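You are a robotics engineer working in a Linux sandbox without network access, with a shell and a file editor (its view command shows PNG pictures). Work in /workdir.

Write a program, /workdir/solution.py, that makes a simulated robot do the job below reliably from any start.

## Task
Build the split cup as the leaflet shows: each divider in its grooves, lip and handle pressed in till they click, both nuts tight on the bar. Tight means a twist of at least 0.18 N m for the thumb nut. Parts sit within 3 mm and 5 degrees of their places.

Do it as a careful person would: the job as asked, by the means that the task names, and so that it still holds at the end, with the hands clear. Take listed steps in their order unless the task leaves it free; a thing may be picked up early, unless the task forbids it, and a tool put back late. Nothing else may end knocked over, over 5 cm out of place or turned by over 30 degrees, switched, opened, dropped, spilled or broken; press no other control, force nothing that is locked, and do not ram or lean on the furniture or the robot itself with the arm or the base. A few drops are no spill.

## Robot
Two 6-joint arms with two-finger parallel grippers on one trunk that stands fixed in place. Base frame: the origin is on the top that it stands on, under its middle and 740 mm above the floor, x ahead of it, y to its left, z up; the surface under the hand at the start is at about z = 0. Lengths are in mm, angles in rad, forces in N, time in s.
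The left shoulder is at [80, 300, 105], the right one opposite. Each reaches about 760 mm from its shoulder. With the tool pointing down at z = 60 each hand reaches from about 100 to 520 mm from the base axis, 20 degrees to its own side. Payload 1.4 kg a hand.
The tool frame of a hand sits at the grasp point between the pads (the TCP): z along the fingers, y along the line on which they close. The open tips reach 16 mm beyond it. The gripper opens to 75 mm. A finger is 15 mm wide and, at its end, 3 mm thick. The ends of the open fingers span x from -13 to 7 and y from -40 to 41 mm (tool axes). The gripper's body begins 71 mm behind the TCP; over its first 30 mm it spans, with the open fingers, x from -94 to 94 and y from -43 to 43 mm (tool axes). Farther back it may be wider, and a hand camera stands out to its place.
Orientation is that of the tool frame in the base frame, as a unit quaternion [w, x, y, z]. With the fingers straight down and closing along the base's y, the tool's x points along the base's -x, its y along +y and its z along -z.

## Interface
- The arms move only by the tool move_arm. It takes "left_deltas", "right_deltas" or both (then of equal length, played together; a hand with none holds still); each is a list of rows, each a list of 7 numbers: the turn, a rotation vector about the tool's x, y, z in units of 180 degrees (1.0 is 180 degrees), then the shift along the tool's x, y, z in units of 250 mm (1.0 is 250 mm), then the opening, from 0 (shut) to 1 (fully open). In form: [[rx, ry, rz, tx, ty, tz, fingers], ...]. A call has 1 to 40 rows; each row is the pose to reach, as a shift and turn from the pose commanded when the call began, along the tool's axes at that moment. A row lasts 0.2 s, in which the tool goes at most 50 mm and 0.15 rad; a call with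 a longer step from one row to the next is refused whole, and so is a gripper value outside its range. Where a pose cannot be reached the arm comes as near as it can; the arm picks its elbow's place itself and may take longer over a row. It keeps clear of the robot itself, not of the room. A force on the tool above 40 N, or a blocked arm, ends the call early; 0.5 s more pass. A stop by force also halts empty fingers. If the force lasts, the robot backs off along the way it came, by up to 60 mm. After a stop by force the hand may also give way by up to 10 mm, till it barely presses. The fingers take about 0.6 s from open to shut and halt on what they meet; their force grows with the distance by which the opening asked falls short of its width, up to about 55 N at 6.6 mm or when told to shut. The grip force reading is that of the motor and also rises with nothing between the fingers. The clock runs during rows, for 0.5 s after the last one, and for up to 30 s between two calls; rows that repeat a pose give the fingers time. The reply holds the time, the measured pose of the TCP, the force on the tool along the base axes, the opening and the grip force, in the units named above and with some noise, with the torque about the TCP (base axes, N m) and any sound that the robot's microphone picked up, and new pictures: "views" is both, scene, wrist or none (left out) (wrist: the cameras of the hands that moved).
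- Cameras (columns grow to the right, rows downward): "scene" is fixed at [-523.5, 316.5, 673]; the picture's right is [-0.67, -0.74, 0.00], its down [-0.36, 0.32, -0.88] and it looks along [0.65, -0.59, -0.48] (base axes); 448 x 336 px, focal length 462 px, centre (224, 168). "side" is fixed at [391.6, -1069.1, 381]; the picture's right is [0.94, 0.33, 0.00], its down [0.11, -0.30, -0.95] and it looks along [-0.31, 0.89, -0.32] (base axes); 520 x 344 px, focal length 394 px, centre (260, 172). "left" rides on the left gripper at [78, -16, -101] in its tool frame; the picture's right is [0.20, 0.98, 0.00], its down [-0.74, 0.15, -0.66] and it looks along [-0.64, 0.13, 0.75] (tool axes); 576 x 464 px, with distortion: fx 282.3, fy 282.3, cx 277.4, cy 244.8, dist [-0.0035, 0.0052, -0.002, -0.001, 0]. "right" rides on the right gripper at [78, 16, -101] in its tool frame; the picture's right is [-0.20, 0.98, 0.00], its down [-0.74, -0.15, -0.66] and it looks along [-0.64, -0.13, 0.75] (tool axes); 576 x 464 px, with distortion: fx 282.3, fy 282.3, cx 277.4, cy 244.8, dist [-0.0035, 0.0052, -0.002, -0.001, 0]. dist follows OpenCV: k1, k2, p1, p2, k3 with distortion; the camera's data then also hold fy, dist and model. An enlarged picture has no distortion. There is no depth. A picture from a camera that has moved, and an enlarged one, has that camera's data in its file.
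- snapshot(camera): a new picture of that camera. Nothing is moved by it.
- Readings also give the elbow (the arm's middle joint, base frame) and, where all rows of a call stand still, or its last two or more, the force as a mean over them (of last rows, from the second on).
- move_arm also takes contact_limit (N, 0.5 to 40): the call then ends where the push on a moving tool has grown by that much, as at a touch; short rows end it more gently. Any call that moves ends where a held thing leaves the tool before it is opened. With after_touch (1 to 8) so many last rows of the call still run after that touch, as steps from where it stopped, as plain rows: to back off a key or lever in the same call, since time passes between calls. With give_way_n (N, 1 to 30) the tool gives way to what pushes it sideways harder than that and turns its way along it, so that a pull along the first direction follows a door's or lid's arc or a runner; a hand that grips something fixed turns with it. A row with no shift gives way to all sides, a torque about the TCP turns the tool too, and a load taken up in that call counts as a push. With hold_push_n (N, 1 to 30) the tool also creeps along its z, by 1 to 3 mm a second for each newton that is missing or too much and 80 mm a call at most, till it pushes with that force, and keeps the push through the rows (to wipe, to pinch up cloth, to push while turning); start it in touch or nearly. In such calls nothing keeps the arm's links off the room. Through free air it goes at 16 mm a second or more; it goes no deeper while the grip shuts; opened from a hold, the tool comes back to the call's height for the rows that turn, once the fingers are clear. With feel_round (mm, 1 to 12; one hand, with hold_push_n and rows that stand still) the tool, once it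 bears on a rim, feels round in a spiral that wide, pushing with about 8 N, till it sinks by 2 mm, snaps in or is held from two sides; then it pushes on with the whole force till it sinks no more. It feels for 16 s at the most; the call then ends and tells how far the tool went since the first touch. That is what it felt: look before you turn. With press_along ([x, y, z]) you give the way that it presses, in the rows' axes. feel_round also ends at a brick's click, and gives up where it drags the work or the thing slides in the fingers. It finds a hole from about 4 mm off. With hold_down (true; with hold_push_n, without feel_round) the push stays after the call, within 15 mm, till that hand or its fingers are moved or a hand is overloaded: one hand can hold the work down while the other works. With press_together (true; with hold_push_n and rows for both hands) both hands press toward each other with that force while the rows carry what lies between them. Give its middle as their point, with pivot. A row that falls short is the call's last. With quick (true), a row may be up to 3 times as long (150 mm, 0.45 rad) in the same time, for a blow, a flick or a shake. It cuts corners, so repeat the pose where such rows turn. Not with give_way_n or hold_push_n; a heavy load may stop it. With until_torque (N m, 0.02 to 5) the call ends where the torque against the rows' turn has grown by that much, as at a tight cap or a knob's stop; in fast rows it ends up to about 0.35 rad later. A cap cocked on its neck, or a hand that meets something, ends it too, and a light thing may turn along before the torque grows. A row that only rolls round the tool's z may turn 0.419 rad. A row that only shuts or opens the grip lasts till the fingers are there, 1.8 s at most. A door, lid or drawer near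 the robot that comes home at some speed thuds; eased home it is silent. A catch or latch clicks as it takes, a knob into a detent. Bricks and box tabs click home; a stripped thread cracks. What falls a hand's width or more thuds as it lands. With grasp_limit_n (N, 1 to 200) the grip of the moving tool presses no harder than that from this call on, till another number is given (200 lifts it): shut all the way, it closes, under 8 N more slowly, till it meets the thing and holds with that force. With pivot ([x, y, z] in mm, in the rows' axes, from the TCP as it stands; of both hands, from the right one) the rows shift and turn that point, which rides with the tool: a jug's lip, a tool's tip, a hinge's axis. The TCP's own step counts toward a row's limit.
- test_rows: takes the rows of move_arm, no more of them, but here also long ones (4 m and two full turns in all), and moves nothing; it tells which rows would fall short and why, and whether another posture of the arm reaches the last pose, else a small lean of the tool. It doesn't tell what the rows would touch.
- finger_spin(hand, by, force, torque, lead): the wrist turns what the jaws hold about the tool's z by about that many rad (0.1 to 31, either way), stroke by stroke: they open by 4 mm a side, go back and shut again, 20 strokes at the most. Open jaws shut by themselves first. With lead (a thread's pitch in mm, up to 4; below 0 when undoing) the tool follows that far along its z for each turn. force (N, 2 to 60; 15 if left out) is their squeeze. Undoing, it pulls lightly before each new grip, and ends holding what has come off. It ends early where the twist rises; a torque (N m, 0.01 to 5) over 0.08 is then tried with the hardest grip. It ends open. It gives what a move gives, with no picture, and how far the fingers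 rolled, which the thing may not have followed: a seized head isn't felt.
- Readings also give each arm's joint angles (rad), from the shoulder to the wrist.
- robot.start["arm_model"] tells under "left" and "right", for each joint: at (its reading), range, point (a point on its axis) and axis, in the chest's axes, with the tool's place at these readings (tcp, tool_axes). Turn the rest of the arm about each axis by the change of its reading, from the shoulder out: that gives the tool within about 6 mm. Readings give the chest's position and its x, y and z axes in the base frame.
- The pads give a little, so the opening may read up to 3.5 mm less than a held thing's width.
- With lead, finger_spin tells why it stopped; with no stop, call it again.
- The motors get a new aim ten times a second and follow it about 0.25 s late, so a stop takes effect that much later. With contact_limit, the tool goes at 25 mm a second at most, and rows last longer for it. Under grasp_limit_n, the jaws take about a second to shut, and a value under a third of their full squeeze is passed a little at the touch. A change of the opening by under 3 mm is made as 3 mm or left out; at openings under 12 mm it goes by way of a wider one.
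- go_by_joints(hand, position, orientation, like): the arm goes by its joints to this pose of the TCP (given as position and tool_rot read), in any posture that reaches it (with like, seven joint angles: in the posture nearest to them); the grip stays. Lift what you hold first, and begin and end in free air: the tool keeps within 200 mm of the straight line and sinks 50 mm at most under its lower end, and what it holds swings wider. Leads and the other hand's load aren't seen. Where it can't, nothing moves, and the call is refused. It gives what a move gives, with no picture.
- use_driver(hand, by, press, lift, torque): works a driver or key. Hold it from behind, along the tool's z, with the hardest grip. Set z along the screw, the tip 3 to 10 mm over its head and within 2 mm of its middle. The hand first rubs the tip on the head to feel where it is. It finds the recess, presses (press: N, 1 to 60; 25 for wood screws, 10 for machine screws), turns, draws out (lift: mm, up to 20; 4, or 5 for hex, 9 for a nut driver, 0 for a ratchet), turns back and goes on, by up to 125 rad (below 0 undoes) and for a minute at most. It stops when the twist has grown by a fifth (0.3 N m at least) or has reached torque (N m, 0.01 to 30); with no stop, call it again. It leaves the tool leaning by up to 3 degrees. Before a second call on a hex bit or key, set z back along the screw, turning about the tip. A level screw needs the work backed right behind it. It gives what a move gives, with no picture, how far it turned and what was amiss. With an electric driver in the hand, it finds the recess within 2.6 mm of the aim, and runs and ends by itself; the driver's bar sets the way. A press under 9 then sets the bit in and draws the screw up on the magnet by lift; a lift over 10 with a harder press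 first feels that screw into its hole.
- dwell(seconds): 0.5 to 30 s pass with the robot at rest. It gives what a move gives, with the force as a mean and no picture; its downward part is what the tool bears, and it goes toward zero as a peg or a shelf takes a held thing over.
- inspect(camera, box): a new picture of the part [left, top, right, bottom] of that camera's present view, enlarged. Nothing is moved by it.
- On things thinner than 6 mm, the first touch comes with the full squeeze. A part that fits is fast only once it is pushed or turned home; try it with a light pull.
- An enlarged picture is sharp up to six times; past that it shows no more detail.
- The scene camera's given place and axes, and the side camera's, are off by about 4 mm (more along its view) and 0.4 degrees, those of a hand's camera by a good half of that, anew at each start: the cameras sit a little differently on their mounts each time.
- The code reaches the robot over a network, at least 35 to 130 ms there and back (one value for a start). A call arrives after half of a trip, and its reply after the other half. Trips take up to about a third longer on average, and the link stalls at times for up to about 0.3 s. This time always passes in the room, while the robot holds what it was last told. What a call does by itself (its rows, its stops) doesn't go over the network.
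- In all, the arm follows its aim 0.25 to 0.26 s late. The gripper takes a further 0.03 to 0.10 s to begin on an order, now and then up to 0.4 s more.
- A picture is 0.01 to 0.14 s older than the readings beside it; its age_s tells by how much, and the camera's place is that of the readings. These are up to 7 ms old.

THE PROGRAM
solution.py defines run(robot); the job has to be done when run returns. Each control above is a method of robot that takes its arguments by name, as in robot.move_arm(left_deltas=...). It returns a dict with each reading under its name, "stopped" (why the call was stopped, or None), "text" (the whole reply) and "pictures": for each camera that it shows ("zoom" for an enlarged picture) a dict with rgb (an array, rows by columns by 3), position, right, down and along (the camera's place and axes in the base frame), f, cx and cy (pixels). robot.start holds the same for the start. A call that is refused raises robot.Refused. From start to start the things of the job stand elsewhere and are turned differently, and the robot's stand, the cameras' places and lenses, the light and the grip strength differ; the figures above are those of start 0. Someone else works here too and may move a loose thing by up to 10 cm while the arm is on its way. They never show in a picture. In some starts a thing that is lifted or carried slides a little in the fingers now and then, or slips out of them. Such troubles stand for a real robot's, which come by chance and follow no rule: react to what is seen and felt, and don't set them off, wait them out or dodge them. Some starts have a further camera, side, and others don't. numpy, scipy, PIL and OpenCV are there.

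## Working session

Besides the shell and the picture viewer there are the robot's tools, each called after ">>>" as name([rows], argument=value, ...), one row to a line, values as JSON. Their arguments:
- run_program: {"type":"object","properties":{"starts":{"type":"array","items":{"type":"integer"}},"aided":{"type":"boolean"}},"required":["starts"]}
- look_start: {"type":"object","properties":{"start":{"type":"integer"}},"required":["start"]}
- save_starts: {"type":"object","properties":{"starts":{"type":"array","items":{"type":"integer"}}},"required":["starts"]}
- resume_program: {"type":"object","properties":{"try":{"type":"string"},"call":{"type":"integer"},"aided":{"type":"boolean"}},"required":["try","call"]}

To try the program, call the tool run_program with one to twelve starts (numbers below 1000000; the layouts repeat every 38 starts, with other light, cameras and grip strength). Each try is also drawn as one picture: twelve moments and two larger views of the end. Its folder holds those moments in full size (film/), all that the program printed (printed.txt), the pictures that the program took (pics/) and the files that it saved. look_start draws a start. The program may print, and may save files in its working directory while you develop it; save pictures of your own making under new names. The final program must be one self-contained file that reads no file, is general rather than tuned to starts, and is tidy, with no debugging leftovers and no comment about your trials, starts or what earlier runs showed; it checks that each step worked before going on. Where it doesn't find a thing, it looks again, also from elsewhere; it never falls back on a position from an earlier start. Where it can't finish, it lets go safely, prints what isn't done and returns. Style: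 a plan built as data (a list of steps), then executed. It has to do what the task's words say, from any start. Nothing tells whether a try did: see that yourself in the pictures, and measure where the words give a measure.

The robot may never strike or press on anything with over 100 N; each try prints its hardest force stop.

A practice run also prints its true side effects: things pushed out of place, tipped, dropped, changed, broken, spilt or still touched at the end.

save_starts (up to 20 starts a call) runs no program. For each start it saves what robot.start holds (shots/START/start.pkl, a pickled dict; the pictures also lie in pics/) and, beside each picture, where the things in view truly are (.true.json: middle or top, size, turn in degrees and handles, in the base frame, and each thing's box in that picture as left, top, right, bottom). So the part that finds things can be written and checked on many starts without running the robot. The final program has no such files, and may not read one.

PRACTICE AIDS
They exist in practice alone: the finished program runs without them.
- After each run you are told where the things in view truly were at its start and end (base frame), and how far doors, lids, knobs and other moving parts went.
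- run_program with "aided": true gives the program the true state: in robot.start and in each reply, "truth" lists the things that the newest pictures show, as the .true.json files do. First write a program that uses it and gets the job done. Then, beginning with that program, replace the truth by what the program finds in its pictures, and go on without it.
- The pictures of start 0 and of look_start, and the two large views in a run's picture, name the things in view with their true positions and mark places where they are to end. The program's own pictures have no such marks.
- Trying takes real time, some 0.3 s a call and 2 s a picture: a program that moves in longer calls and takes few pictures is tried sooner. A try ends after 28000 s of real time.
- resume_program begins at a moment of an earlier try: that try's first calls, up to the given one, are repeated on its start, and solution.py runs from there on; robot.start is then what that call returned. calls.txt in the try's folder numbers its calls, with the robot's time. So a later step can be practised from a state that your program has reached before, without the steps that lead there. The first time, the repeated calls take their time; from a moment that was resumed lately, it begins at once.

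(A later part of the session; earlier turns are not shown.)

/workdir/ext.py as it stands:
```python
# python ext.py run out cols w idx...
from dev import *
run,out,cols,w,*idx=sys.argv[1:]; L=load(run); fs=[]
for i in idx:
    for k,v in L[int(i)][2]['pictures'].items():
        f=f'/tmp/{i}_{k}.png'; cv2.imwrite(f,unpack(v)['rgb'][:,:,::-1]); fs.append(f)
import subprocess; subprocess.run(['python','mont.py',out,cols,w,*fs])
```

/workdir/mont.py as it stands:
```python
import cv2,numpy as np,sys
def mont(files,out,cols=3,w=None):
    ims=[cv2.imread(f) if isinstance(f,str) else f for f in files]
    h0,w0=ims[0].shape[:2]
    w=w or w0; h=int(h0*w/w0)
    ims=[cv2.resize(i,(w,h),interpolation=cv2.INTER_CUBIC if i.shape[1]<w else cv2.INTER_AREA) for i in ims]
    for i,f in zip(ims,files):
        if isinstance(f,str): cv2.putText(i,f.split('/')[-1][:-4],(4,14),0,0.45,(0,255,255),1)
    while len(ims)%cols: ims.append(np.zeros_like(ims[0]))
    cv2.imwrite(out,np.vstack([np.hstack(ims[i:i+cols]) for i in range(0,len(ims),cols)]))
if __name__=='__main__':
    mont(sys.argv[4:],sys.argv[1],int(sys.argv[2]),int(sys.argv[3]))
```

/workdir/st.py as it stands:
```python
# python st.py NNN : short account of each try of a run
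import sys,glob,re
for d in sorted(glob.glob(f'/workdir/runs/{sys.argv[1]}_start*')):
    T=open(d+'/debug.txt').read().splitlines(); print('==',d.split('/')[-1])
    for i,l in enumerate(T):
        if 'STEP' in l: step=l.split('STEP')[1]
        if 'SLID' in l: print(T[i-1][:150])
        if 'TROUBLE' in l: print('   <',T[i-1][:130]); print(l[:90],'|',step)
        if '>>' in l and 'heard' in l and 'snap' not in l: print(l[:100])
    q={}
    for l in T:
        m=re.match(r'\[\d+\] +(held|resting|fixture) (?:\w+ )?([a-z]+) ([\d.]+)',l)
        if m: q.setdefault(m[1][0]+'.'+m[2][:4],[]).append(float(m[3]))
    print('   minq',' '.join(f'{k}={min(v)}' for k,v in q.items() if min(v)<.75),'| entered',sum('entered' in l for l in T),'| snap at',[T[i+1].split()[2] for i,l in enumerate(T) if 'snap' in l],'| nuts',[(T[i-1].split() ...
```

>>> run_program(starts=[97,18,19,20,22,23,24,25,26,27,28,29])

```text
start 97: the program ran to its end; ended at 636 s after 558 calls; force stops 0; side effects: none; picture: runs/025_start97/film.png
truly, at the start (base frame, mm): narrow divider middle [409.0, -404.0, 47.0], turned -45.0 degrees; medium divider middle [494.0, -319.0, 47.0], turned -45.0 degrees; wide divider middle [467.0, -346.0, 47.0], turned -45.0 degrees; medium divider middle [383.0, -431.0, 47.0], turned -45.0 degrees; narrow divider middle [438.0, -375.0, 47.0], turned -45.0 degrees; clamp bar middle [156.0, -161.0, 6.0], turned -36.0 degrees; thumb nut middle [319.0, -506.0, 8.0], turned -12.0 degrees; thumb nut middle [492.0, -509.0, 8.0], turned -8.0 degrees; cup handle middle [58.0, -84.0, 42.0], turned -45.0 degrees; pouring lip middle [108.0, -36.0, 39.0], turned -45.0 degrees; leaflet middle [409.0, 1.0, 133.0], turned -30.0 degrees; split cup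 middle [277.0, -213.0, 59.0], turned -45.0 degrees; scraper middle [571.0, -532.0, 61.0], turned -45.0 degrees
truly, at the end (base frame, mm): narrow divider middle [306.0, -190.0, 51.0], turned -45.0 degrees; medium divider middle [265.0, -229.0, 51.0], turned -45.0 degrees; wide divider middle [278.0, -216.0, 51.0], turned -45.0 degrees; medium divider middle [292.0, -203.0, 51.0], turned -45.0 degrees; narrow divider middle [252.0, -242.0, 51.0], turned -45.0 degrees; clamp bar middle [156.0, -161.0, 6.0], turned -36.0 degrees; thumb nut middle [319.0, -506.0, 8.0], turned -12.0 degrees; thumb nut middle [492.0, -509.0, 8.0], turned -8.0 degrees; cup handle middle [216.0, -153.0, 55.0], turned -45.0 degrees; pouring lip middle [331.0, -268.0, 71.0], turned -45.0 degrees; split cup middle [276.0, -213.0, 59.0], turned -45.0 degrees; leaflet middle [409.0, 1.0, 133.0], turned -30.0 degrees; scraper middle [571.0, -532.0, 61.0], turned -45.0 degrees; scraper middle [614.0, -489.0, 61.0], turned -45.0 degrees
Trying to lay the bar over the studs: the bar leaves the hand no room.
Trying to lay the bar over the studs: the bar leaves the hand no room.
Trying to lay the bar over the studs: the bar leaves the hand no room.
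Trying to lay the bar over the studs: the bar leaves the hand no room.
Trying to lay the bar over the studs: the bar leaves the hand no room.
Trying to lay the bar over the studs: the bar leaves the hand no room.
Not done: lay the bar over the studs; find the first nut; find the second nut; screw the first nut tight; screw the second nut tight.
cpu 45 calls 559 pictures 134

start 18: the program ran to its end; ended at 1375 s after 1083 calls; force stops 0; side effects: none; picture: runs/025_start18/film.png
truly, at the start (base frame, mm): narrow divider middle [254.0, -425.0, 47.0], turned -90.0 degrees; medium divider middle [374.0, -425.0, 47.0], turned -90.0 degrees; wide divider middle [336.0, -425.0, 47.0], turned -90.0 degrees; medium divider middle [216.0, -425.0, 47.0], turned -90.0 degrees; narrow divider middle [294.0, -425.0, 47.0], turned -90.0 degrees; clamp bar middle [182.0, -46.0, 6.0], turned -116.0 degrees; thumb nut middle [159.0, -470.0, 8.0], turned -116.0 degrees; thumb nut middle [164.0, -527.0, 8.0], turned -100.0 degrees; cup handle middle [231.0, 50.0, 42.0], turned -90.0 degrees; pouring lip middle [301.0, 48.0, 39.0], turned -90.0 degrees; scraper middle [278.0, -630.0, 61.0], turned -90.0 degrees; scraper middle [338.0, -630.0, 61.0], turned -90.0 degrees; beaker middle [253.0, -730.0, 45.0], turned -90.0 degrees; flat stick middle [235.0, 505.0, 109.0], turned 180.0 degrees; paddle middle [363.0, -730.0, 83.0], turned -90.0 degrees; drip glass middle [218.0, 505.0, 50.0], turned -90.0 degrees
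truly, at the end (base frame, mm): narrow divider middle [332.0, -200.0, 51.0], turned 90.0 degrees; medium divider middle [275.0, -200.0, 51.0], turned 90.0 degrees; wide divider middle [294.0, -200.0, 51.0], turned 90.0 degrees; medium divider middle [314.0, -200.0, 51.0], turned 90.0 degrees; narrow divider middle [256.0, -199.0, 51.0], turned 90.0 degrees; clamp bar middle [295.0, -200.0, 99.0], turned -91.0 degrees; thumb nut middle [225.0, -199.0, 112.0], turned 71.0 degrees; thumb nut middle [363.0, -201.0, 112.0], turned 64.0 degrees; cup handle middle [295.0, -111.0, 55.0], turned -90.0 degrees; pouring lip middle [294.0, -274.0, 71.0], turned -91.0 degrees; scraper middle [278.0, -630.0, 61.0], turned -90.0 degrees; flat stick middle [235.0, 505.0, 109.0], turned 180.0 degrees; scraper middle [338.0, -630.0, 61.0], turned -90.0 degrees; drip glass middle [218.0, 505.0, 50.0], turned -90.0 degrees; split cup middle [295.0, -196.0, 59.0], turned -90.0 degrees; spout cap middle [153.0, 435.0, 11.0], turned -90.0 degrees
The split cup is built.
cpu 57 calls 1084 pictures 195

start 19: the program ran to its end; ended at 1397 s after 1057 calls; force stops 0; side effects: none; picture: runs/025_start19/film.png
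truly, at the start (base frame, mm): narrow divider middle [254.0, -425.0, 47.0], turned -90.0 degrees; medium divider middle [374.0, -425.0, 47.0], turned -90.0 degrees; wide divider middle [336.0, -425.0, 47.0], turned -90.0 degrees; medium divider middle [216.0, -425.0, 47.0], turned -90.0 degrees; narrow divider middle [294.0, -425.0, 47.0], turned -90.0 degrees; clamp bar middle [199.0, -33.0, 6.0], turned -96.0 degrees; thumb nut middle [347.0, -555.0, 8.0], turned -97.0 degrees; thumb nut middle [158.0, -451.0, 8.0], turned -114.0 degrees; cup handle middle [231.0, 50.0, 42.0], turned -90.0 degrees; pouring lip middle [301.0, 48.0, 39.0], turned -90.0 degrees; scraper middle [278.0, -630.0, 61.0], turned -90.0 degrees; scraper middle [338.0, -630.0, 61.0], turned -90.0 degrees; beaker middle [253.0, -730.0, 45.0], turned -90.0 degrees; flat stick middle [235.0, 505.0, 109.0], turned 180.0 degrees; drip glass middle [218.0, 505.0, 50.0], turned -90.0 degrees; paddle middle [363.0, -730.0, 83.0], turned -90.0 degrees
truly, at the end (base frame, mm): narrow divider middle [332.0, -200.0, 51.0], turned 90.0 degrees; medium divider middle [276.0, -200.0, 51.0], turned 90.0 degrees; wide divider middle [295.0, -200.0, 51.0], turned 90.0 degrees; medium divider middle [314.0, -200.0, 51.0], turned 90.0 degrees; narrow divider middle [257.0, -199.0, 51.0], turned 90.0 degrees; clamp bar middle [294.0, -201.0, 99.0], turned -90.0 degrees; thumb nut middle [225.0, -199.0, 112.0], turned 39.0 degrees; thumb nut middle [363.0, -200.0, 112.0], turned 62.0 degrees; cup handle middle [295.0, -110.0, 55.0], turned -91.0 degrees; pouring lip middle [294.0, -274.0, 71.0], turned -91.0 degrees; scraper middle [278.0, -630.0, 61.0], turned -90.0 degrees; scraper middle [338.0, -630.0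, 61.0], turned -90.0 degrees; flat stick middle [235.0, 505.0, 109.0], turned 180.0 degrees; split cup middle [295.0, -196.0, 59.0], turned -90.0 degrees; drip glass middle [218.0, 505.0, 50.0], turned -90.0 degrees; beaker middle [253.0, -730.0, 45.0], turned -90.0 degrees
The split cup is built.
cpu 58 calls 1058 pictures 185

start 20: the program ran to its end; ended at 1303 s after 1026 calls; force stops 0; side effects: none; picture: runs/025_start20/film.png
truly, at the start (base frame, mm): narrow divider middle [254.0, -425.0, 47.0], turned -90.0 degrees; medium divider middle [374.0, -425.0, 47.0], turned -90.0 degrees; wide divider middle [336.0, -425.0, 47.0], turned -90.0 degrees; medium divider middle [216.0, -425.0, 47.0], turned -90.0 degrees; narrow divider middle [294.0, -425.0, 47.0], turned -90.0 degrees; clamp bar middle [319.0, -76.0, 6.0], turned -104.0 degrees; thumb nut middle [181.0, -529.0, 8.0], turned -124.0 degrees; thumb nut middle [175.0, -470.0, 8.0], turned -62.0 degrees; cup handle middle [231.0, 50.0, 42.0], turned -90.0 degrees; pouring lip middle [301.0, 48.0, 39.0], turned -90.0 degrees; scraper middle [282.0, -630.0, 61.0], turned -90.0 degrees; scraper middle [338.0, -630.0, 61.0], turned -90.0 degrees; beaker middle [253.0, -730.0, 45.0], turned -90.0 degrees; paddle middle [363.0, -730.0, 83.0], turned -90.0 degrees; flat stick middle [235.0, 505.0, 109.0], turned 180.0 degrees; drip glass middle [218.0, 505.0, 50.0], turned -90.0 degrees
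truly, at the end (base frame, mm): narrow divider middle [332.0, -200.0, 51.0], turned 90.0 degrees; medium divider middle [276.0, -200.0, 51.0], turned 90.0 degrees; wide divider middle [295.0, -200.0, 51.0], turned 90.0 degrees; medium divider middle [314.0, -200.0, 51.0], turned 90.0 degrees; narrow divider middle [256.0, -199.0, 51.0], turned 90.0 degrees; clamp bar middle [294.0, -200.0, 99.0], turned -91.0 degrees; thumb nut middle [363.0, -200.0, 112.0], turned 64.0 degrees; thumb nut middle [225.0, -199.0, 112.0], turned -165.0 degrees; cup handle middle [295.0, -110.0, 55.0], turned -90.0 degrees; pouring lip middle [294.0, -274.0, 71.0], turned -91.0 degrees; scraper middle [338.0, -630.0, 61.0], turned -90.0 degrees; flat stick middle [235.0, 505.0, 109.0], turned 180.0 degrees; split cup middle [294.0, -196.0, 59.0], turned -90.0 degrees; drip glass middle [218.0, 505.0, 50.0], turned -90.0 degrees; beaker middle [253.0, -730.0, 45.0], turned -90.0 degrees; paddle middle [363.0, -730.0, 83.0], turned -90.0 degrees
The split cup is built.
cpu 56 calls 1027 pictures 183

start 22: the program ran to its end; ended at 1303 s after 1041 calls; force stops 0; side effects: none; picture: runs/025_start22/film.png
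truly, at the start (base frame, mm): narrow divider middle [254.0, -425.0, 47.0], turned -90.0 degrees; medium divider middle [374.0, -425.0, 47.0], turned -90.0 degrees; wide divider middle [336.0, -425.0, 47.0], turned -90.0 degrees; medium divider middle [216.0, -425.0, 47.0], turned -90.0 degrees; narrow divider middle [294.0, -425.0, 47.0], turned -90.0 degrees; clamp bar middle [268.0, -78.0, 6.0], turned -84.0 degrees; thumb nut middle [163.0, -519.0, 8.0], turned -108.0 degrees; thumb nut middle [283.0, -541.0, 8.0], turned -59.0 degrees; cup handle middle [231.0, 50.0, 42.0], turned -90.0 degrees; pouring lip middle [301.0, 48.0, 39.0], turned -90.0 degrees; scraper middle [278.0, -630.0, 61.0], turned -90.0 degrees; scraper middle [338.0, -630.0, 61.0], turned -90.0 degrees; beaker middle [253.0, -730.0, 45.0], turned -90.0 degrees; paddle middle [363.0, -730.0, 83.0], turned -90.0 degrees; split cup middle [295.0, -196.0, 59.0], turned -90.0 degrees; mixer stand middle [278.0, -910.0, 77.0], turned -90.0 degrees
truly, at the end (base frame, mm): narrow divider middle [333.0, -200.0, 51.0], turned 90.0 degrees; medium divider middle [276.0, -201.0, 51.0], turned 90.0 degrees; wide divider middle [294.0, -200.0, 51.0], turned 90.0 degrees; medium divider middle [313.0, -200.0, 51.0], turned 90.0 degrees; narrow divider middle [257.0, -200.0, 51.0], turned 90.0 degrees; clamp bar middle [295.0, -199.0, 99.0], turned -90.0 degrees; thumb nut middle [363.0, -200.0, 112.0], turned 60.0 degrees; thumb nut middle [225.0, -199.0, 112.0], turned 71.0 degrees; cup handle middle [295.0, -110.0, 55.0], turned -90.0 degrees; pouring lip middle [294.0, -274.0, 71.0], turned -91.0 degrees; scraper middle [278.0, -630.0, 61.0], turned -90.0 degrees; scraper middle [338.0, -630.0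, 61.0], turned -90.0 degrees; split cup middle [295.0, -196.0, 59.0], turned -90.0 degrees; beaker middle [253.0, -730.0, 45.0], turned -90.0 degrees; paddle middle [363.0, -730.0, 83.0], turned -90.0 degrees; leaflet middle [447.0, 690.0, 133.0], turned -90.0 degrees
The split cup is built.
cpu 54 calls 1042 pictures 185

start 23: the program ran to its end; ended at 1317 s after 1055 calls; force stops 0; side effects: none; picture: runs/025_start23/film.png
truly, at the start (base frame, mm): narrow divider middle [254.0, -425.0, 47.0], turned -90.0 degrees; medium divider middle [374.0, -425.0, 47.0], turned -90.0 degrees; wide divider middle [336.0, -425.0, 47.0], turned -90.0 degrees; medium divider middle [216.0, -425.0, 47.0], turned -90.0 degrees; narrow divider middle [294.0, -425.0, 47.0], turned -90.0 degrees; clamp bar middle [257.0, -45.0, 6.0], turned -83.0 degrees; thumb nut middle [115.0, -504.0, 8.0], turned -128.0 degrees; cup handle middle [231.0, 50.0, 42.0], turned -90.0 degrees; pouring lip middle [301.0, 48.0, 39.0], turned -90.0 degrees; scraper middle [278.0, -630.0, 61.0], turned -90.0 degrees; beaker middle [253.0, -730.0, 45.0], turned -90.0 degrees; scraper middle [338.0, -630.0, 61.0], turned -90.0 degrees; paddle middle [363.0, -730.0, 83.0], turned -90.0 degrees; flat stick middle [235.0, 505.0, 109.0], turned 180.0 degrees; drip glass middle [218.0, 505.0, 50.0], turned -90.0 degrees; spout cap middle [153.0, 435.0, 11.0], turned -90.0 degrees
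truly, at the end (base frame, mm): narrow divider middle [333.0, -199.0, 51.0], turned 90.0 degrees; medium divider middle [275.0, -199.0, 51.0], turned 90.0 degrees; wide divider middle [295.0, -199.0, 51.0], turned 90.0 degrees; medium divider middle [313.0, -200.0, 51.0], turned 90.0 degrees; narrow divider middle [256.0, -199.0, 51.0], turned 90.0 degrees; clamp bar middle [295.0, -200.0, 99.0], turned -91.0 degrees; thumb nut middle [363.0, -200.0, 112.0], turned 63.0 degrees; thumb nut middle [225.0, -200.0, 112.0], turned 75.0 degrees; cup handle middle [295.0, -110.0, 55.0], turned -90.0 degrees; pouring lip middle [294.0, -274.0, 71.0], turned -90.0 degrees; scraper middle [338.0, -630.0, 61.0], turned -90.0 degrees; flat stick middle [235.0, 505.0, 109.0], turned 180.0 degrees; split cup middle [294.0, -196.0, 59.0], turned -90.0 degrees; drip glass middle [218.0, 505.0, 50.0], turned -90.0 degrees; spout cap middle [153.0, 435.0, 11.0], turned -90.0 degrees; beaker middle [253.0, -730.0, 45.0], turned -90.0 degrees
The split cup is built.
cpu 56 calls 1056 pictures 197

start 24: the program ran to its end; ended at 1294 s after 1014 calls; force stops 0; side effects: none; picture: runs/025_start24/film.png
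truly, at the start (base frame, mm): narrow divider middle [254.0, -425.0, 47.0], turned -90.0 degrees; medium divider middle [374.0, -425.0, 47.0], turned -90.0 degrees; wide divider middle [336.0, -425.0, 47.0], turned -90.0 degrees; medium divider middle [216.0, -425.0, 47.0], turned -90.0 degrees; narrow divider middle [294.0, -425.0, 47.0], turned -90.0 degrees; clamp bar middle [304.0, -70.0, 6.0], turned -76.0 degrees; thumb nut middle [338.0, -523.0, 8.0], turned -106.0 degrees; thumb nut middle [154.0, -539.0, 8.0], turned -52.0 degrees; cup handle middle [231.0, 50.0, 42.0], turned -90.0 degrees; pouring lip middle [301.0, 48.0, 39.0], turned -90.0 degrees; scraper middle [282.0, -630.0, 61.0], turned -90.0 degrees; beaker middle [253.0, -730.0, 45.0], turned -90.0 degrees; scraper middle [338.0, -630.0, 61.0], turned -90.0 degrees; paddle middle [363.0, -730.0, 83.0], turned -90.0 degrees; flat stick middle [235.0, 505.0, 109.0], turned 180.0 degrees; mixer stand middle [278.0, -910.0, 77.0], turned -90.0 degrees
truly, at the end (base frame, mm): narrow divider middle [333.0, -201.0, 51.0], turned 90.0 degrees; medium divider middle [276.0, -200.0, 51.0], turned 90.0 degrees; wide divider middle [294.0, -201.0, 51.0], turned 90.0 degrees; medium divider middle [314.0, -201.0, 51.0], turned 90.0 degrees; narrow divider middle [257.0, -200.0, 51.0], turned 90.0 degrees; clamp bar middle [294.0, -201.0, 99.0], turned -90.0 degrees; thumb nut middle [226.0, -199.0, 112.0], turned 46.0 degrees; thumb nut middle [364.0, -201.0, 112.0], turned 123.0 degrees; cup handle middle [295.0, -111.0, 55.0], turned -91.0 degrees; pouring lip middle [294.0, -274.0, 71.0], turned -91.0 degrees; scraper middle [282.0, -630.0, 61.0], turned -90.0 degrees; scraper middle [338.0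, -630.0, 61.0], turned -90.0 degrees; flat stick middle [235.0, 505.0, 109.0], turned 180.0 degrees; split cup middle [295.0, -196.0, 59.0], turned -90.0 degrees; beaker middle [253.0, -730.0, 45.0], turned -90.0 degrees; paddle middle [363.0, -730.0, 83.0], turned -90.0 degrees
The split cup is built.
cpu 53 calls 1015 pictures 181

start 25: the program ran to its end; ended at 1373 s after 1065 calls; force stops 0; side effects: none; picture: runs/025_start25/film.png
truly, at the start (base frame, mm): narrow divider middle [254.0, -425.0, 47.0], turned -90.0 degrees; medium divider middle [374.0, -425.0, 47.0], turned -90.0 degrees; wide divider middle [336.0, -425.0, 47.0], turned -90.0 degrees; medium divider middle [216.0, -425.0, 47.0], turned -90.0 degrees; narrow divider middle [294.0, -425.0, 47.0], turned -90.0 degrees; clamp bar middle [292.0, -77.0, 6.0], turned -104.0 degrees; thumb nut middle [331.0, -532.0, 8.0], turned -88.0 degrees; thumb nut middle [246.0, -553.0, 8.0], turned -63.0 degrees; cup handle middle [231.0, 50.0, 42.0], turned -90.0 degrees; pouring lip middle [301.0, 48.0, 39.0], turned -90.0 degrees; scraper middle [278.0, -630.0, 61.0], turned -90.0 degrees; beaker middle [253.0, -730.0, 45.0], turned -90.0 degrees; scraper middle [338.0, -630.0, 61.0], turned -90.0 degrees; paddle middle [363.0, -730.0, 83.0], turned -90.0 degrees; flat stick middle [235.0, 505.0, 109.0], turned 180.0 degrees; drip glass middle [218.0, 505.0, 50.0], turned -90.0 degrees
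truly, at the end (base frame, mm): narrow divider middle [333.0, -200.0, 51.0], turned 90.0 degrees; medium divider middle [276.0, -200.0, 51.0], turned 90.0 degrees; wide divider middle [295.0, -200.0, 51.0], turned 90.0 degrees; medium divider middle [314.0, -200.0, 51.0], turned 90.0 degrees; narrow divider middle [256.0, -199.0, 51.0], turned 90.0 degrees; clamp bar middle [295.0, -200.0, 99.0], turned -91.0 degrees; thumb nut middle [225.0, -200.0, 112.0], turned 43.0 degrees; thumb nut middle [363.0, -201.0, 112.0], turned 33.0 degrees; cup handle middle [295.0, -111.0, 55.0], turned -90.0 degrees; pouring lip middle [294.0, -274.0, 71.0], turned -91.0 degrees; scraper middle [278.0, -630.0, 61.0], turned -90.0 degrees; scraper middle [338.0, -630.0, 61.0], turned -90.0 degrees; flat stick middle [235.0, 505.0, 109.0], turned 180.0 degrees; split cup middle [294.0, -197.0, 59.0], turned -90.0 degrees; drip glass middle [218.0, 505.0, 50.0], turned -90.0 degrees; beaker middle [253.0, -730.0, 45.0], turned -90.0 degrees
The split cup is built.
cpu 54 calls 1066 pictures 191

start 26: the program ran to its end; ended at 1262 s after 1015 calls; force stops 0; side effects: none; picture: runs/025_start26/film.png
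truly, at the start (base frame, mm): narrow divider middle [254.0, -425.0, 47.0], turned -90.0 degrees; medium divider middle [374.0, -425.0, 47.0], turned -90.0 degrees; wide divider middle [336.0, -425.0, 47.0], turned -90.0 degrees; medium divider middle [216.0, -425.0, 47.0], turned -90.0 degrees; narrow divider middle [294.0, -425.0, 47.0], turned -90.0 degrees; clamp bar middle [159.0, -91.0, 6.0], turned -91.0 degrees; thumb nut middle [155.0, -424.0, 8.0], turned -61.0 degrees; thumb nut middle [293.0, -561.0, 8.0], turned -69.0 degrees; cup handle middle [231.0, 50.0, 42.0], turned -90.0 degrees; pouring lip middle [301.0, 48.0, 39.0], turned -90.0 degrees; scraper middle [278.0, -630.0, 61.0], turned -90.0 degrees; beaker middle [253.0, -730.0, 45.0], turned -90.0 degrees; scraper middle [338.0, -630.0, 61.0], turned -90.0 degrees; paddle middle [363.0, -730.0, 83.0], turned -90.0 degrees; flat stick middle [235.0, 505.0, 109.0], turned 180.0 degrees; drip glass middle [218.0, 505.0, 50.0], turned -90.0 degrees
truly, at the end (base frame, mm): narrow divider middle [333.0, -201.0, 51.0], turned 90.0 degrees; medium divider middle [276.0, -200.0, 51.0], turned 90.0 degrees; wide divider middle [295.0, -200.0, 51.0], turned 90.0 degrees; medium divider middle [314.0, -200.0, 51.0], turned 90.0 degrees; narrow divider middle [257.0, -199.0, 51.0], turned 90.0 degrees; clamp bar middle [295.0, -199.0, 99.0], turned -91.0 degrees; thumb nut middle [225.0, -199.0, 112.0], turned 167.0 degrees; thumb nut middle [363.0, -201.0, 112.0], turned 32.0 degrees; cup handle middle [295.0, -111.0, 55.0], turned -90.0 degrees; pouring lip middle [294.0, -274.0, 71.0], turned -91.0 degrees; scraper middle [278.0, -630.0, 61.0], turned -90.0 degrees; scraper middle [338.0, -630.0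, 61.0], turned -90.0 degrees; flat stick middle [235.0, 505.0, 109.0], turned 180.0 degrees; split cup middle [295.0, -196.0, 59.0], turned -90.0 degrees; drip glass middle [218.0, 505.0, 50.0], turned -90.0 degrees; beaker middle [253.0, -730.0, 45.0], turned -90.0 degrees
The split cup is built.
cpu 55 calls 1016 pictures 189

start 27: the program ran to its end; ended at 1347 s after 1090 calls; force stops 0; side effects: none; picture: runs/025_start27/film.png
truly, at the start (base frame, mm): narrow divider middle [254.0, -425.0, 47.0], turned -90.0 degrees; medium divider middle [374.0, -425.0, 47.0], turned -90.0 degrees; wide divider middle [336.0, -425.0, 47.0], turned -90.0 degrees; medium divider middle [216.0, -425.0, 47.0], turned -90.0 degrees; narrow divider middle [294.0, -425.0, 47.0], turned -90.0 degrees; clamp bar middle [232.0, -66.0, 6.0], turned -100.0 degrees; thumb nut middle [178.0, -570.0, 8.0], turned -122.0 degrees; thumb nut middle [342.0, -561.0, 8.0], turned -125.0 degrees; cup handle middle [231.0, 50.0, 42.0], turned -90.0 degrees; pouring lip middle [301.0, 48.0, 39.0], turned -90.0 degrees; scraper middle [282.0, -630.0, 61.0], turned -90.0 degrees; beaker middle [253.0, -730.0, 45.0], turned -90.0 degrees; scraper middle [338.0, -630.0, 61.0], turned -90.0 degrees; paddle middle [363.0, -730.0, 83.0], turned -90.0 degrees; flat stick middle [235.0, 505.0, 109.0], turned 180.0 degrees; drip glass middle [218.0, 505.0, 50.0], turned -90.0 degrees
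truly, at the end (base frame, mm): narrow divider middle [333.0, -200.0, 51.0], turned 90.0 degrees; medium divider middle [276.0, -200.0, 51.0], turned 90.0 degrees; wide divider middle [294.0, -200.0, 51.0], turned 90.0 degrees; medium divider middle [314.0, -200.0, 51.0], turned 90.0 degrees; narrow divider middle [257.0, -199.0, 51.0], turned 90.0 degrees; clamp bar middle [294.0, -200.0, 99.0], turned 89.0 degrees; thumb nut middle [363.0, -201.0, 112.0], turned 61.0 degrees; thumb nut middle [225.0, -200.0, 112.0], turned 15.0 degrees; cup handle middle [295.0, -111.0, 55.0], turned -90.0 degrees; pouring lip middle [294.0, -274.0, 71.0], turned -90.0 degrees; scraper middle [282.0, -630.0, 61.0], turned -90.0 degrees; scraper middle [338.0, -630.0, 61.0], turned -90.0 degrees; flat stick middle [235.0, 505.0, 109.0], turned 180.0 degrees; split cup middle [295.0, -196.0, 59.0], turned -90.0 degrees; drip glass middle [218.0, 505.0, 50.0], turned -90.0 degrees; spout cap middle [153.0, 435.0, 11.0], turned -90.0 degrees
The split cup is built.
cpu 56 calls 1091 pictures 193

start 28: the program ran to its end; ended at 1322 s after 1086 calls; force stops 0; side effects: none; picture: runs/025_start28/film.png
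truly, at the start (base frame, mm): narrow divider middle [254.0, -425.0, 47.0], turned -90.0 degrees; medium divider middle [374.0, -425.0, 47.0], turned -90.0 degrees; wide divider middle [336.0, -425.0, 47.0], turned -90.0 degrees; medium divider middle [216.0, -425.0, 47.0], turned -90.0 degrees; narrow divider middle [294.0, -425.0, 47.0], turned -90.0 degrees; clamp bar middle [314.0, -41.0, 6.0], turned -91.0 degrees; thumb nut middle [209.0, -540.0, 8.0], turned -96.0 degrees; thumb nut middle [334.0, -559.0, 8.0], turned -74.0 degrees; cup handle middle [231.0, 50.0, 42.0], turned -90.0 degrees; pouring lip middle [301.0, 48.0, 39.0], turned -90.0 degrees; scraper middle [282.0, -630.0, 61.0], turned -90.0 degrees; beaker middle [253.0, -730.0, 45.0], turned -90.0 degrees; scraper middle [338.0, -630.0, 61.0], turned -90.0 degrees; paddle middle [363.0, -730.0, 83.0], turned -90.0 degrees; mixer stand middle [278.0, -910.0, 77.0], turned -90.0 degrees; leaflet middle [447.0, 690.0, 133.0], turned -90.0 degrees
truly, at the end (base frame, mm): narrow divider middle [333.0, -200.0, 51.0], turned 90.0 degrees; medium divider middle [276.0, -199.0, 51.0], turned 90.0 degrees; wide divider middle [295.0, -200.0, 51.0], turned 90.0 degrees; medium divider middle [314.0, -200.0, 51.0], turned 90.0 degrees; narrow divider middle [257.0, -199.0, 51.0], turned 90.0 degrees; clamp bar middle [294.0, -200.0, 99.0], turned -91.0 degrees; thumb nut middle [363.0, -201.0, 112.0], turned 123.0 degrees; thumb nut middle [225.0, -200.0, 112.0], turned 72.0 degrees; cup handle middle [295.0, -111.0, 55.0], turned -90.0 degrees; pouring lip middle [294.0, -274.0, 71.0], turned -90.0 degrees; scraper middle [282.0, -630.0, 61.0], turned -90.0 degrees; scraper middle [338.0, -630.0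, 61.0], turned -90.0 degrees; split cup middle [294.0, -196.0, 59.0], turned -90.0 degrees; beaker middle [253.0, -730.0, 45.0], turned -90.0 degrees; paddle middle [363.0, -730.0, 83.0], turned -90.0 degrees; leaflet middle [447.0, 690.0, 133.0], turned -90.0 degrees
The split cup is built.
cpu 55 calls 1087 pictures 193

start 29: the program ran to its end; ended at 1485 s after 1166 calls; force stops 0; side effects: none; picture: runs/025_start29/film.png
truly, at the start (base frame, mm): narrow divider middle [254.0, -425.0, 47.0], turned -90.0 degrees; medium divider middle [374.0, -425.0, 47.0], turned -90.0 degrees; wide divider middle [336.0, -425.0, 47.0], turned -90.0 degrees; medium divider middle [216.0, -425.0, 47.0], turned -90.0 degrees; narrow divider middle [294.0, -425.0, 47.0], turned -90.0 degrees; clamp bar middle [266.0, -37.0, 6.0], turned -84.0 degrees; thumb nut middle [213.0, -572.0, 8.0], turned -118.0 degrees; thumb nut middle [332.0, -539.0, 8.0], turned -92.0 degrees; cup handle middle [231.0, 50.0, 42.0], turned -90.0 degrees; pouring lip middle [301.0, 48.0, 39.0], turned -90.0 degrees; scraper middle [278.0, -630.0, 61.0], turned -90.0 degrees; beaker middle [253.0, -730.0, 45.0], turned -90.0 degrees; scraper middle [338.0, -630.0, 61.0], turned -90.0 degrees; paddle middle [363.0, -730.0, 83.0], turned -90.0 degrees; flat stick middle [235.0, 505.0, 109.0], turned 180.0 degrees; drip glass middle [218.0, 505.0, 50.0], turned -90.0 degrees
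truly, at the end (base frame, mm): narrow divider middle [333.0, -201.0, 51.0], turned 90.0 degrees; medium divider middle [276.0, -200.0, 51.0], turned 90.0 degrees; wide divider middle [294.0, -200.0, 51.0], turned 90.0 degrees; medium divider middle [313.0, -201.0, 51.0], turned 90.0 degrees; narrow divider middle [257.0, -201.0, 51.0], turned 90.0 degrees; clamp bar middle [294.0, -201.0, 99.0], turned -90.0 degrees; thumb nut middle [363.0, -200.0, 112.0], turned 122.0 degrees; thumb nut middle [225.0, -199.0, 112.0], turned 48.0 degrees; cup handle middle [295.0, -110.0, 55.0], turned -90.0 degrees; pouring lip middle [294.0, -274.0, 71.0], turned -90.0 degrees; scraper middle [278.0, -630.0, 61.0], turned -90.0 degrees; scraper middle [338.0, -630.0, 61.0], turned -90.0 degrees; flat stick middle [235.0, 505.0, 109.0], turned 180.0 degrees; split cup middle [294.0, -196.0, 59.0], turned -90.0 degrees; drip glass middle [218.0, 505.0, 50.0], turned -90.0 degrees; spout cap middle [153.0, 435.0, 11.0], turned -90.0 degrees
Trying to screw the first nut tight: the nut isn't where it was.
Trying to screw the first nut tight: the hand met something on its way down.
The split cup is built.
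cpu 61 calls 1167 pictures 216
```

```bash
cd /workdir; python st.py 025 | cut -c1-200 | grep -v "no room\|holds"; grep -h "holds" runs/025_start97/debug.txt | tail -1; grep -A1 "holds" runs/025_start97/debug.txt | tail -2;  grep -B14 -A12 "TROUBLE the nut isn't" runs/025_start29/debug.txt | cut -c1-170; grep -h "held handle\|held lip" runs/025_start1[89]/debug.txt | cut -c1-150
```

```text
== 025_start18
[491]   held handle 0.41 [ 0.06  0.04  0.41 -0.27 -0.24 -0.08] slid 0.82 [ -0.07  -2.13 -10.16  -4.63  -0.09  -0.1 ]
   minq h.hand=0.41 | entered 10 | snap at ['19', '14'] | nuts [('10', '-0.4'), ('10', '0.06')] twist 0.56
== 025_start19
   minq r.divi=0.74 f.cup=0.72 | entered 10 | snap at ['14', '19'] | nuts [('10', '-0.93'), ('10', '0.06')] twist 0.57
== 025_start20
[520]   held bar 0.77 [-0.13  0.53 -0.15  1.17  0.04  0.09] slid 0.89 [ 0.01  1.55 -1.97  2.55  0.    0.07]
   minq h.hand=0.66 | entered 10 | snap at ['19', '19'] | nuts [('10', '-0.91'), ('10', '-0.36')] twist 0.56
== 025_start22
[594]   held nut 0.91 [-0.09 -0.54 -1.82  0.12 -0.01 -0.02] slid 0.92 [ 0.01  0.16 -2.6   0.82 -0.    0.  ]
   minq  | entered 10 | snap at ['19', '14'] | nuts [('10', '-0.6'), ('10', '0.26')] twist 0.51
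== 025_start23
[566]   held bar 0.79 [ 0.34  0.09 -0.21 -0.24 -0.1   0.1 ] slid 0.86 [-0.23 -0.45  1.86 -1.44  0.02  0.07]
   minq  | entered 13 | snap at ['19', '19'] | nuts [('10', '-0.17'), ('10', '-0.18')] twist 0.56
== 025_start24
[448]   held handle 0.47 [ 0.02 -0.22 -0.45  0.06 -0.28 -0.12] slid 0.83 [ 0.03 -0.45 -5.65 -1.55 -0.1  -0.03]
[599]   held nut 0.9 [-0.07 -0.55 -1.96  0.17 -0.01 -0.02] slid 0.89 [ 0.01  0.03 -2.62  0.83 -0.01 -0.05]
[830]   held nut 0.38 [-0.01 -0.82 -0.5   0.13  0.01  0.01] slid 0.87 [ 0.01  0.2  -4.46  1.26 -0.   -0.11]
   minq h.hand=0.47 h.nut=0.38 | entered 10 | snap at ['19', '14'] | nuts [('10', '-0.67'), ('10', '0.15')] twist 0.55
== 025_start25
   minq  | entered 10 | snap at ['19', '19'] | nuts [('10', '-0.37'), ('10', '-0.11')] twist 0.57
== 025_start26
   minq f.cup=0.72 | entered 10 | snap at ['19', '19'] | nuts [('10', '-0.64'), ('10', '-0.16')] twist 0.57
== 025_start27
   minq f.rack=0.74 r.divi=0.72 f.cup=0.72 | entered 10 | snap at ['14', '14'] | nuts [('10', '-1.06'), ('10', '0.01')] twist 0.56
== 025_start28
[398]   held lip 0.74 [-0.06 -0.19 -1.35 -1.14  0.18 -0.17] slid 0.89 [ 0.03  1.27 -1.56  1.85  0.04 -0.05]
   minq h.lip=0.74 | entered 10 | snap at ['19', '19'] | nuts [('10', '-0.58'), ('10', '0.08')] twist 0.59
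== 025_start29
   < [695]   resting nut 0.28 [-0.81 -6.06  0.39  0.02 -0.08  1.45]
[695] TROUBLE the nut isn't where it was |  screw the first nut tight 0
   < [723]   HELD UP [-0.41 -0.38  5.49 -0.4  -0.01 -0.08]
[723] TROUBLE the hand met something on its way down |  screw the first nut tight 1
   minq r.divi=0.74 f.cup=0.74 r.nut=0.28 | entered 13 | snap at ['19', '19'] | nuts [('10', '-0.51'), ('10', '-0.22')] twist 0.56
== 025_start97
   <  152.85 165.53 164.23 167.33 164.23 169.01 166.26 166.97 171.25 170.53 172.65 179.1  172.17 183.44 174.91 199.49 200.02 175.91 200
   <  152.85 165.53 164.23 167.33 164.23 169.01 166.26 166.97 171.25 170.53 172.65 179.1  172.17 183.44 174.91 199.49 200.02 175.91 200
   <  152.85 165.53 164.23 167.33 164.23 169.01 166.26 166.97 171.25 170.53 172.65 179.1  172.17 183.44 174.91 199.49 200.02 175.91 200
   <  152.85 165.53 164.23 167.33 164.23 169.01 166.26 166.97 171.25 170.53 172.65 179.1  172.17 183.44 174.91 199.49 200.02 175.91 200
   <  152.85 165.53 164.23 167.33 164.23 169.01 166.26 166.97 171.25 170.53 172.65 179.1  172.17 183.44 174.91 199.49 200.02 175.91 200
   <  152.85 165.53 164.23 167.33 164.23 169.01 166.26 166.97 171.25 170.53 172.65 179.1  172.17 183.44 174.91 199.49 200.02 175.91 200
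   minq h.lip=0.71 | entered 7 | snap at ['19', '14'] | nuts [] twist 0
[551]   holds [160.78 163.31    inf 163.09    inf 164.89 165.21    inf 168.04    inf    inf    inf    inf    inf    inf 177.3     inf 179.02    inf    inf    inf    inf    inf    inf    inf    inf    inf 161.5  159.99 163.53 160.97 163.29 161.86 160.9  164.21
[551]   holds [160.78 163.31    inf 163.09    inf 164.89 165.21    inf 168.04    inf    inf    inf    inf    inf    inf 177.3     inf 179.02    inf    inf    inf    inf    inf    inf    inf    inf    inf 161.5  159.99 163.53 160.97 163.29 161.86 160.9  164.21
 152.85 165.53 164.23 167.33 164.23 169.01 166.26 166.97 171.25 170.53 172.65 179.1  172.17 183.44 174.91 199.49 200.02 175.91 200.85] heading -44.92
[660]   down [-0.04  1.96 -0.43] [ 0.51 -0.17  0.02] [1.5 0.3 1.6]
[661]   pressed 5 [ 0.17  2.47 -1.12] [ 0.51 -0.28 -0.1 ] [-1.7 -0.9  4.4]
[667]   fixture cup 0.91 [ 1.4  -0.66 -1.04  0.05 -0.08 -0.24]
[667]   resting bar 0.91 [ 0.17  0.58  0.64 -0.92 -0.61  0.21]
[667]   SEATED bar [-0.58  0.16  0.64] [ 0.63 -0.91  0.21]
[667] STEP find the first nut 0
[673]   find nut 0.93 1.0 [ 195.14 -572.01   -1.5 ] -12.98
[674]   find nut 0.46 1.0 [ 263.38 -630.2     0.56] -5.13
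[674] STEP find the second nut 0
[680]   find nut 0.86 1.0 [ 315.75 -538.55   -2.08] 12.87
[681]   find nut 0.45 1.0 [ 322.55 -630.98    0.08] -1.19
[681] STEP screw the first nut tight 0
[681]   holds [ inf  inf  inf  inf 0.99 0.21 1.02 6.   3.   6.06 0.4  1.56] heading -132.98
[695]   resting nut 0.28 [-0.81 -6.06  0.39  0.02 -0.08  1.45]
[695] TROUBLE the nut isn't where it was
[697] ext picture
[697] STEP screw the first nut tight 1
[710]   find nut 0.88 1.0 [ 152.   -649.9    -1.75] 14.03
[711]   find nut 0.32 1.0 [ 261.67 -622.07    2.05] -0.35
[711]   holds [ inf  inf  inf 6.7  4.13 0.01 0.   3.01 5.12 5.66 5.3   inf] heading -75.97
[723]   HELD UP [-0.41 -0.38  5.49 -0.4  -0.01 -0.08]
[723] TROUBLE the hand met something on its way down
[725] ext picture
[725] STEP screw the first nut tight 2
[727]   holds [10.   13.01  5.12  5.66  5.3    inf   inf   inf   inf  6.7   4.13 10.01] heading -135.97
[741]   resting nut 0.93 [-0.62 -1.19  0.89 -0.06 -0.16  0.08]
[742]   settle 0 0.76
[388]   held lip 0.94 [ 0.05 -0.51  0.09 -0.21 -0.03  0.16] slid 0.87 [ 0.06 -1.63  0.31 -2.92  0.01  0.04]
[399]   held lip 0.87 [-0.1   0.27  0.09  0.35  0.13  0.06] slid 0.77 [-0.03  0.66 -0.2  -1.46  0.01 -0.01]
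[409]   held lip 0.89 [-0.03  0.2   0.09  0.32  0.04 -0.01] slid 0.79 [ 0.    0.57 -0.3  -1.64 -0.01 -0.01]
[420]   held lip 0.89 [-0.06  0.21  0.07  0.31  0.08  0.03] slid 0.89 [-0.02  0.23  0.07  0.32  0.03  0.01]
[430]   held lip 0.87 [-0.05  0.27  0.04  0.34  0.09 -0.01] slid 0.87 [-0.01  0.28  0.04  0.35  0.03 -0.01]
[439]   held lip 0.88 [-0.06  0.28  0.05  0.34  0.09  0.02] slid 0.88 [-0.02  0.3   0.04  0.35  0.03  0.  ]
[479]   held handle 0.92 [ 0.12 -0.23  0.33 -0.1   0.07  0.1 ] slid 0.93 [-0.01 -2.49  2.05 -1.71  0.    0.01]
[491]   held handle 0.41 [ 0.06  0.04  0.41 -0.27 -0.24 -0.08] slid 0.82 [ -0.07  -2.13 -10.16  -4.63  -0.09  -0.1 ]
[495]   held handle 0.86 [ 0.03 -0.56  0.43 -0.34 -0.37 -0.15] slid 0.81 [-0.05 -0.67  0.43 -0.58 -0.11 -0.08]
[499]   held handle 0.87 [ 0.02 -0.62  0.47 -0.31 -0.36 -0.14] slid 0.83 [-0.08 -0.72  0.56 -0.42 -0.11 -0.06]
[384]   held lip 0.94 [ 0.05  0.11 -0.01 -0.32 -0.03  0.  ] slid 0.94 [ 0.03  0.1  -0.01 -0.34 -0.01  0.  ]
[395]   held lip 0.87 [-0.04  0.39  0.09  0.46  0.09  0.03] slid 0.87 [-0.01  0.42  0.09  0.5   0.03  0.01]
[405]   held lip 0.87 [-0.03  0.33  0.07  0.42  0.03  0.04] slid 0.87 [-0.01  0.35  0.06  0.43  0.01  0.01]
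[411]   held lip 0.88 [-0.04  0.36  0.05  0.44  0.05  0.04] slid 0.88 [-0.01  0.39  0.03  0.45  0.01  0.02]
[443]   held handle 0.88 [ 0.1  -0.3  -0.09 -0.14  0.05  0.1 ] slid 0.94 [-0.02 -2.5   1.82 -1.44  0.    0.  ]
[455]   held handle 0.76 [-0.32 -0.32  0.14 -0.2   0.31 -0.01] slid 0.71 [-0.12 -0.34  0.14 -0.25  0.02 -0.03]
[461]   held handle 0.75 [-0.26 -0.06 -0.08 -0.05  0.26  0.03] slid 0.73 [-0.16 -0.42  0.65  0.24  0.02 -0.07]
[472]   held handle 0.79 [-0.31 -0.11  0.03  0.02  0.34  0.07] slid 0.73 [-0.13 -0.11  0.17  0.21  0.02 -0.04]
[477]   held handle 0.82 [-0.33 -0.08 -0.02 -0.    0.38  0.11] slid 0.76 [-0.11  0.07 -0.16  0.05  0.03 -0.02]
```

```bash
cd /workdir && grep "find bar" runs/025_start97/debug.txt; grep -n "snapshot\|inspect" runs/025_start97/calls.txt | tail -22 | cut -c1-100; python ext.py 025_start29 pics/a.png 2 600 724 725; for s in 23 29; do grep "entered\|STEP" runs/025_start$s/debug.txt | grep -B1 -A3 -m8 "xxxx"; awk '/STEP/{s=$0} /entered/{n[s]++} END{for(k in n) if(n[k]>1) print k,n[k]}' runs/025_start$s/debug.txt; done
```

```text
[493]   find bar 0.32 1.0 [ 423.3  -463.02   -0.22] 45.36
[494]   find bar 0.29 1.0 [ 359.73 -400.27   -0.52] 45.42
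[530]   find bar 1.0 1.0 [ 313.61 -221.87    0.86] 45.08
[531]   find bar 0.0 1.0 [ 329.79 -198.94   -0.1 ] 47.58
504:504 582.3 s snapshot
507:507 585.5 s snapshot
510:510 588.5 s snapshot
513:513 591.5 s snapshot
516:516 594.6 s snapshot
519:519 597.8 s snapshot
524:524 607.8 s snapshot
529:529 613.0 s snapshot
530:530 613.2 s inspect
531:531 613.3 s inspect
532:532 614.1 s snapshot
533:533 614.1 s inspect
536:536 616.7 s snapshot
537:537 616.8 s inspect
540:540 619.4 s snapshot
541:541 619.5 s inspect
544:544 622.1 s snapshot
545:545 622.2 s inspect
548:548 624.8 s snapshot
549:549 624.9 s inspect
552:552 627.5 s snapshot
553:553 627.6 s inspect
[462] STEP lay the bar over the studs 0 4
[531] STEP lay the bar over the studs 0 4
```

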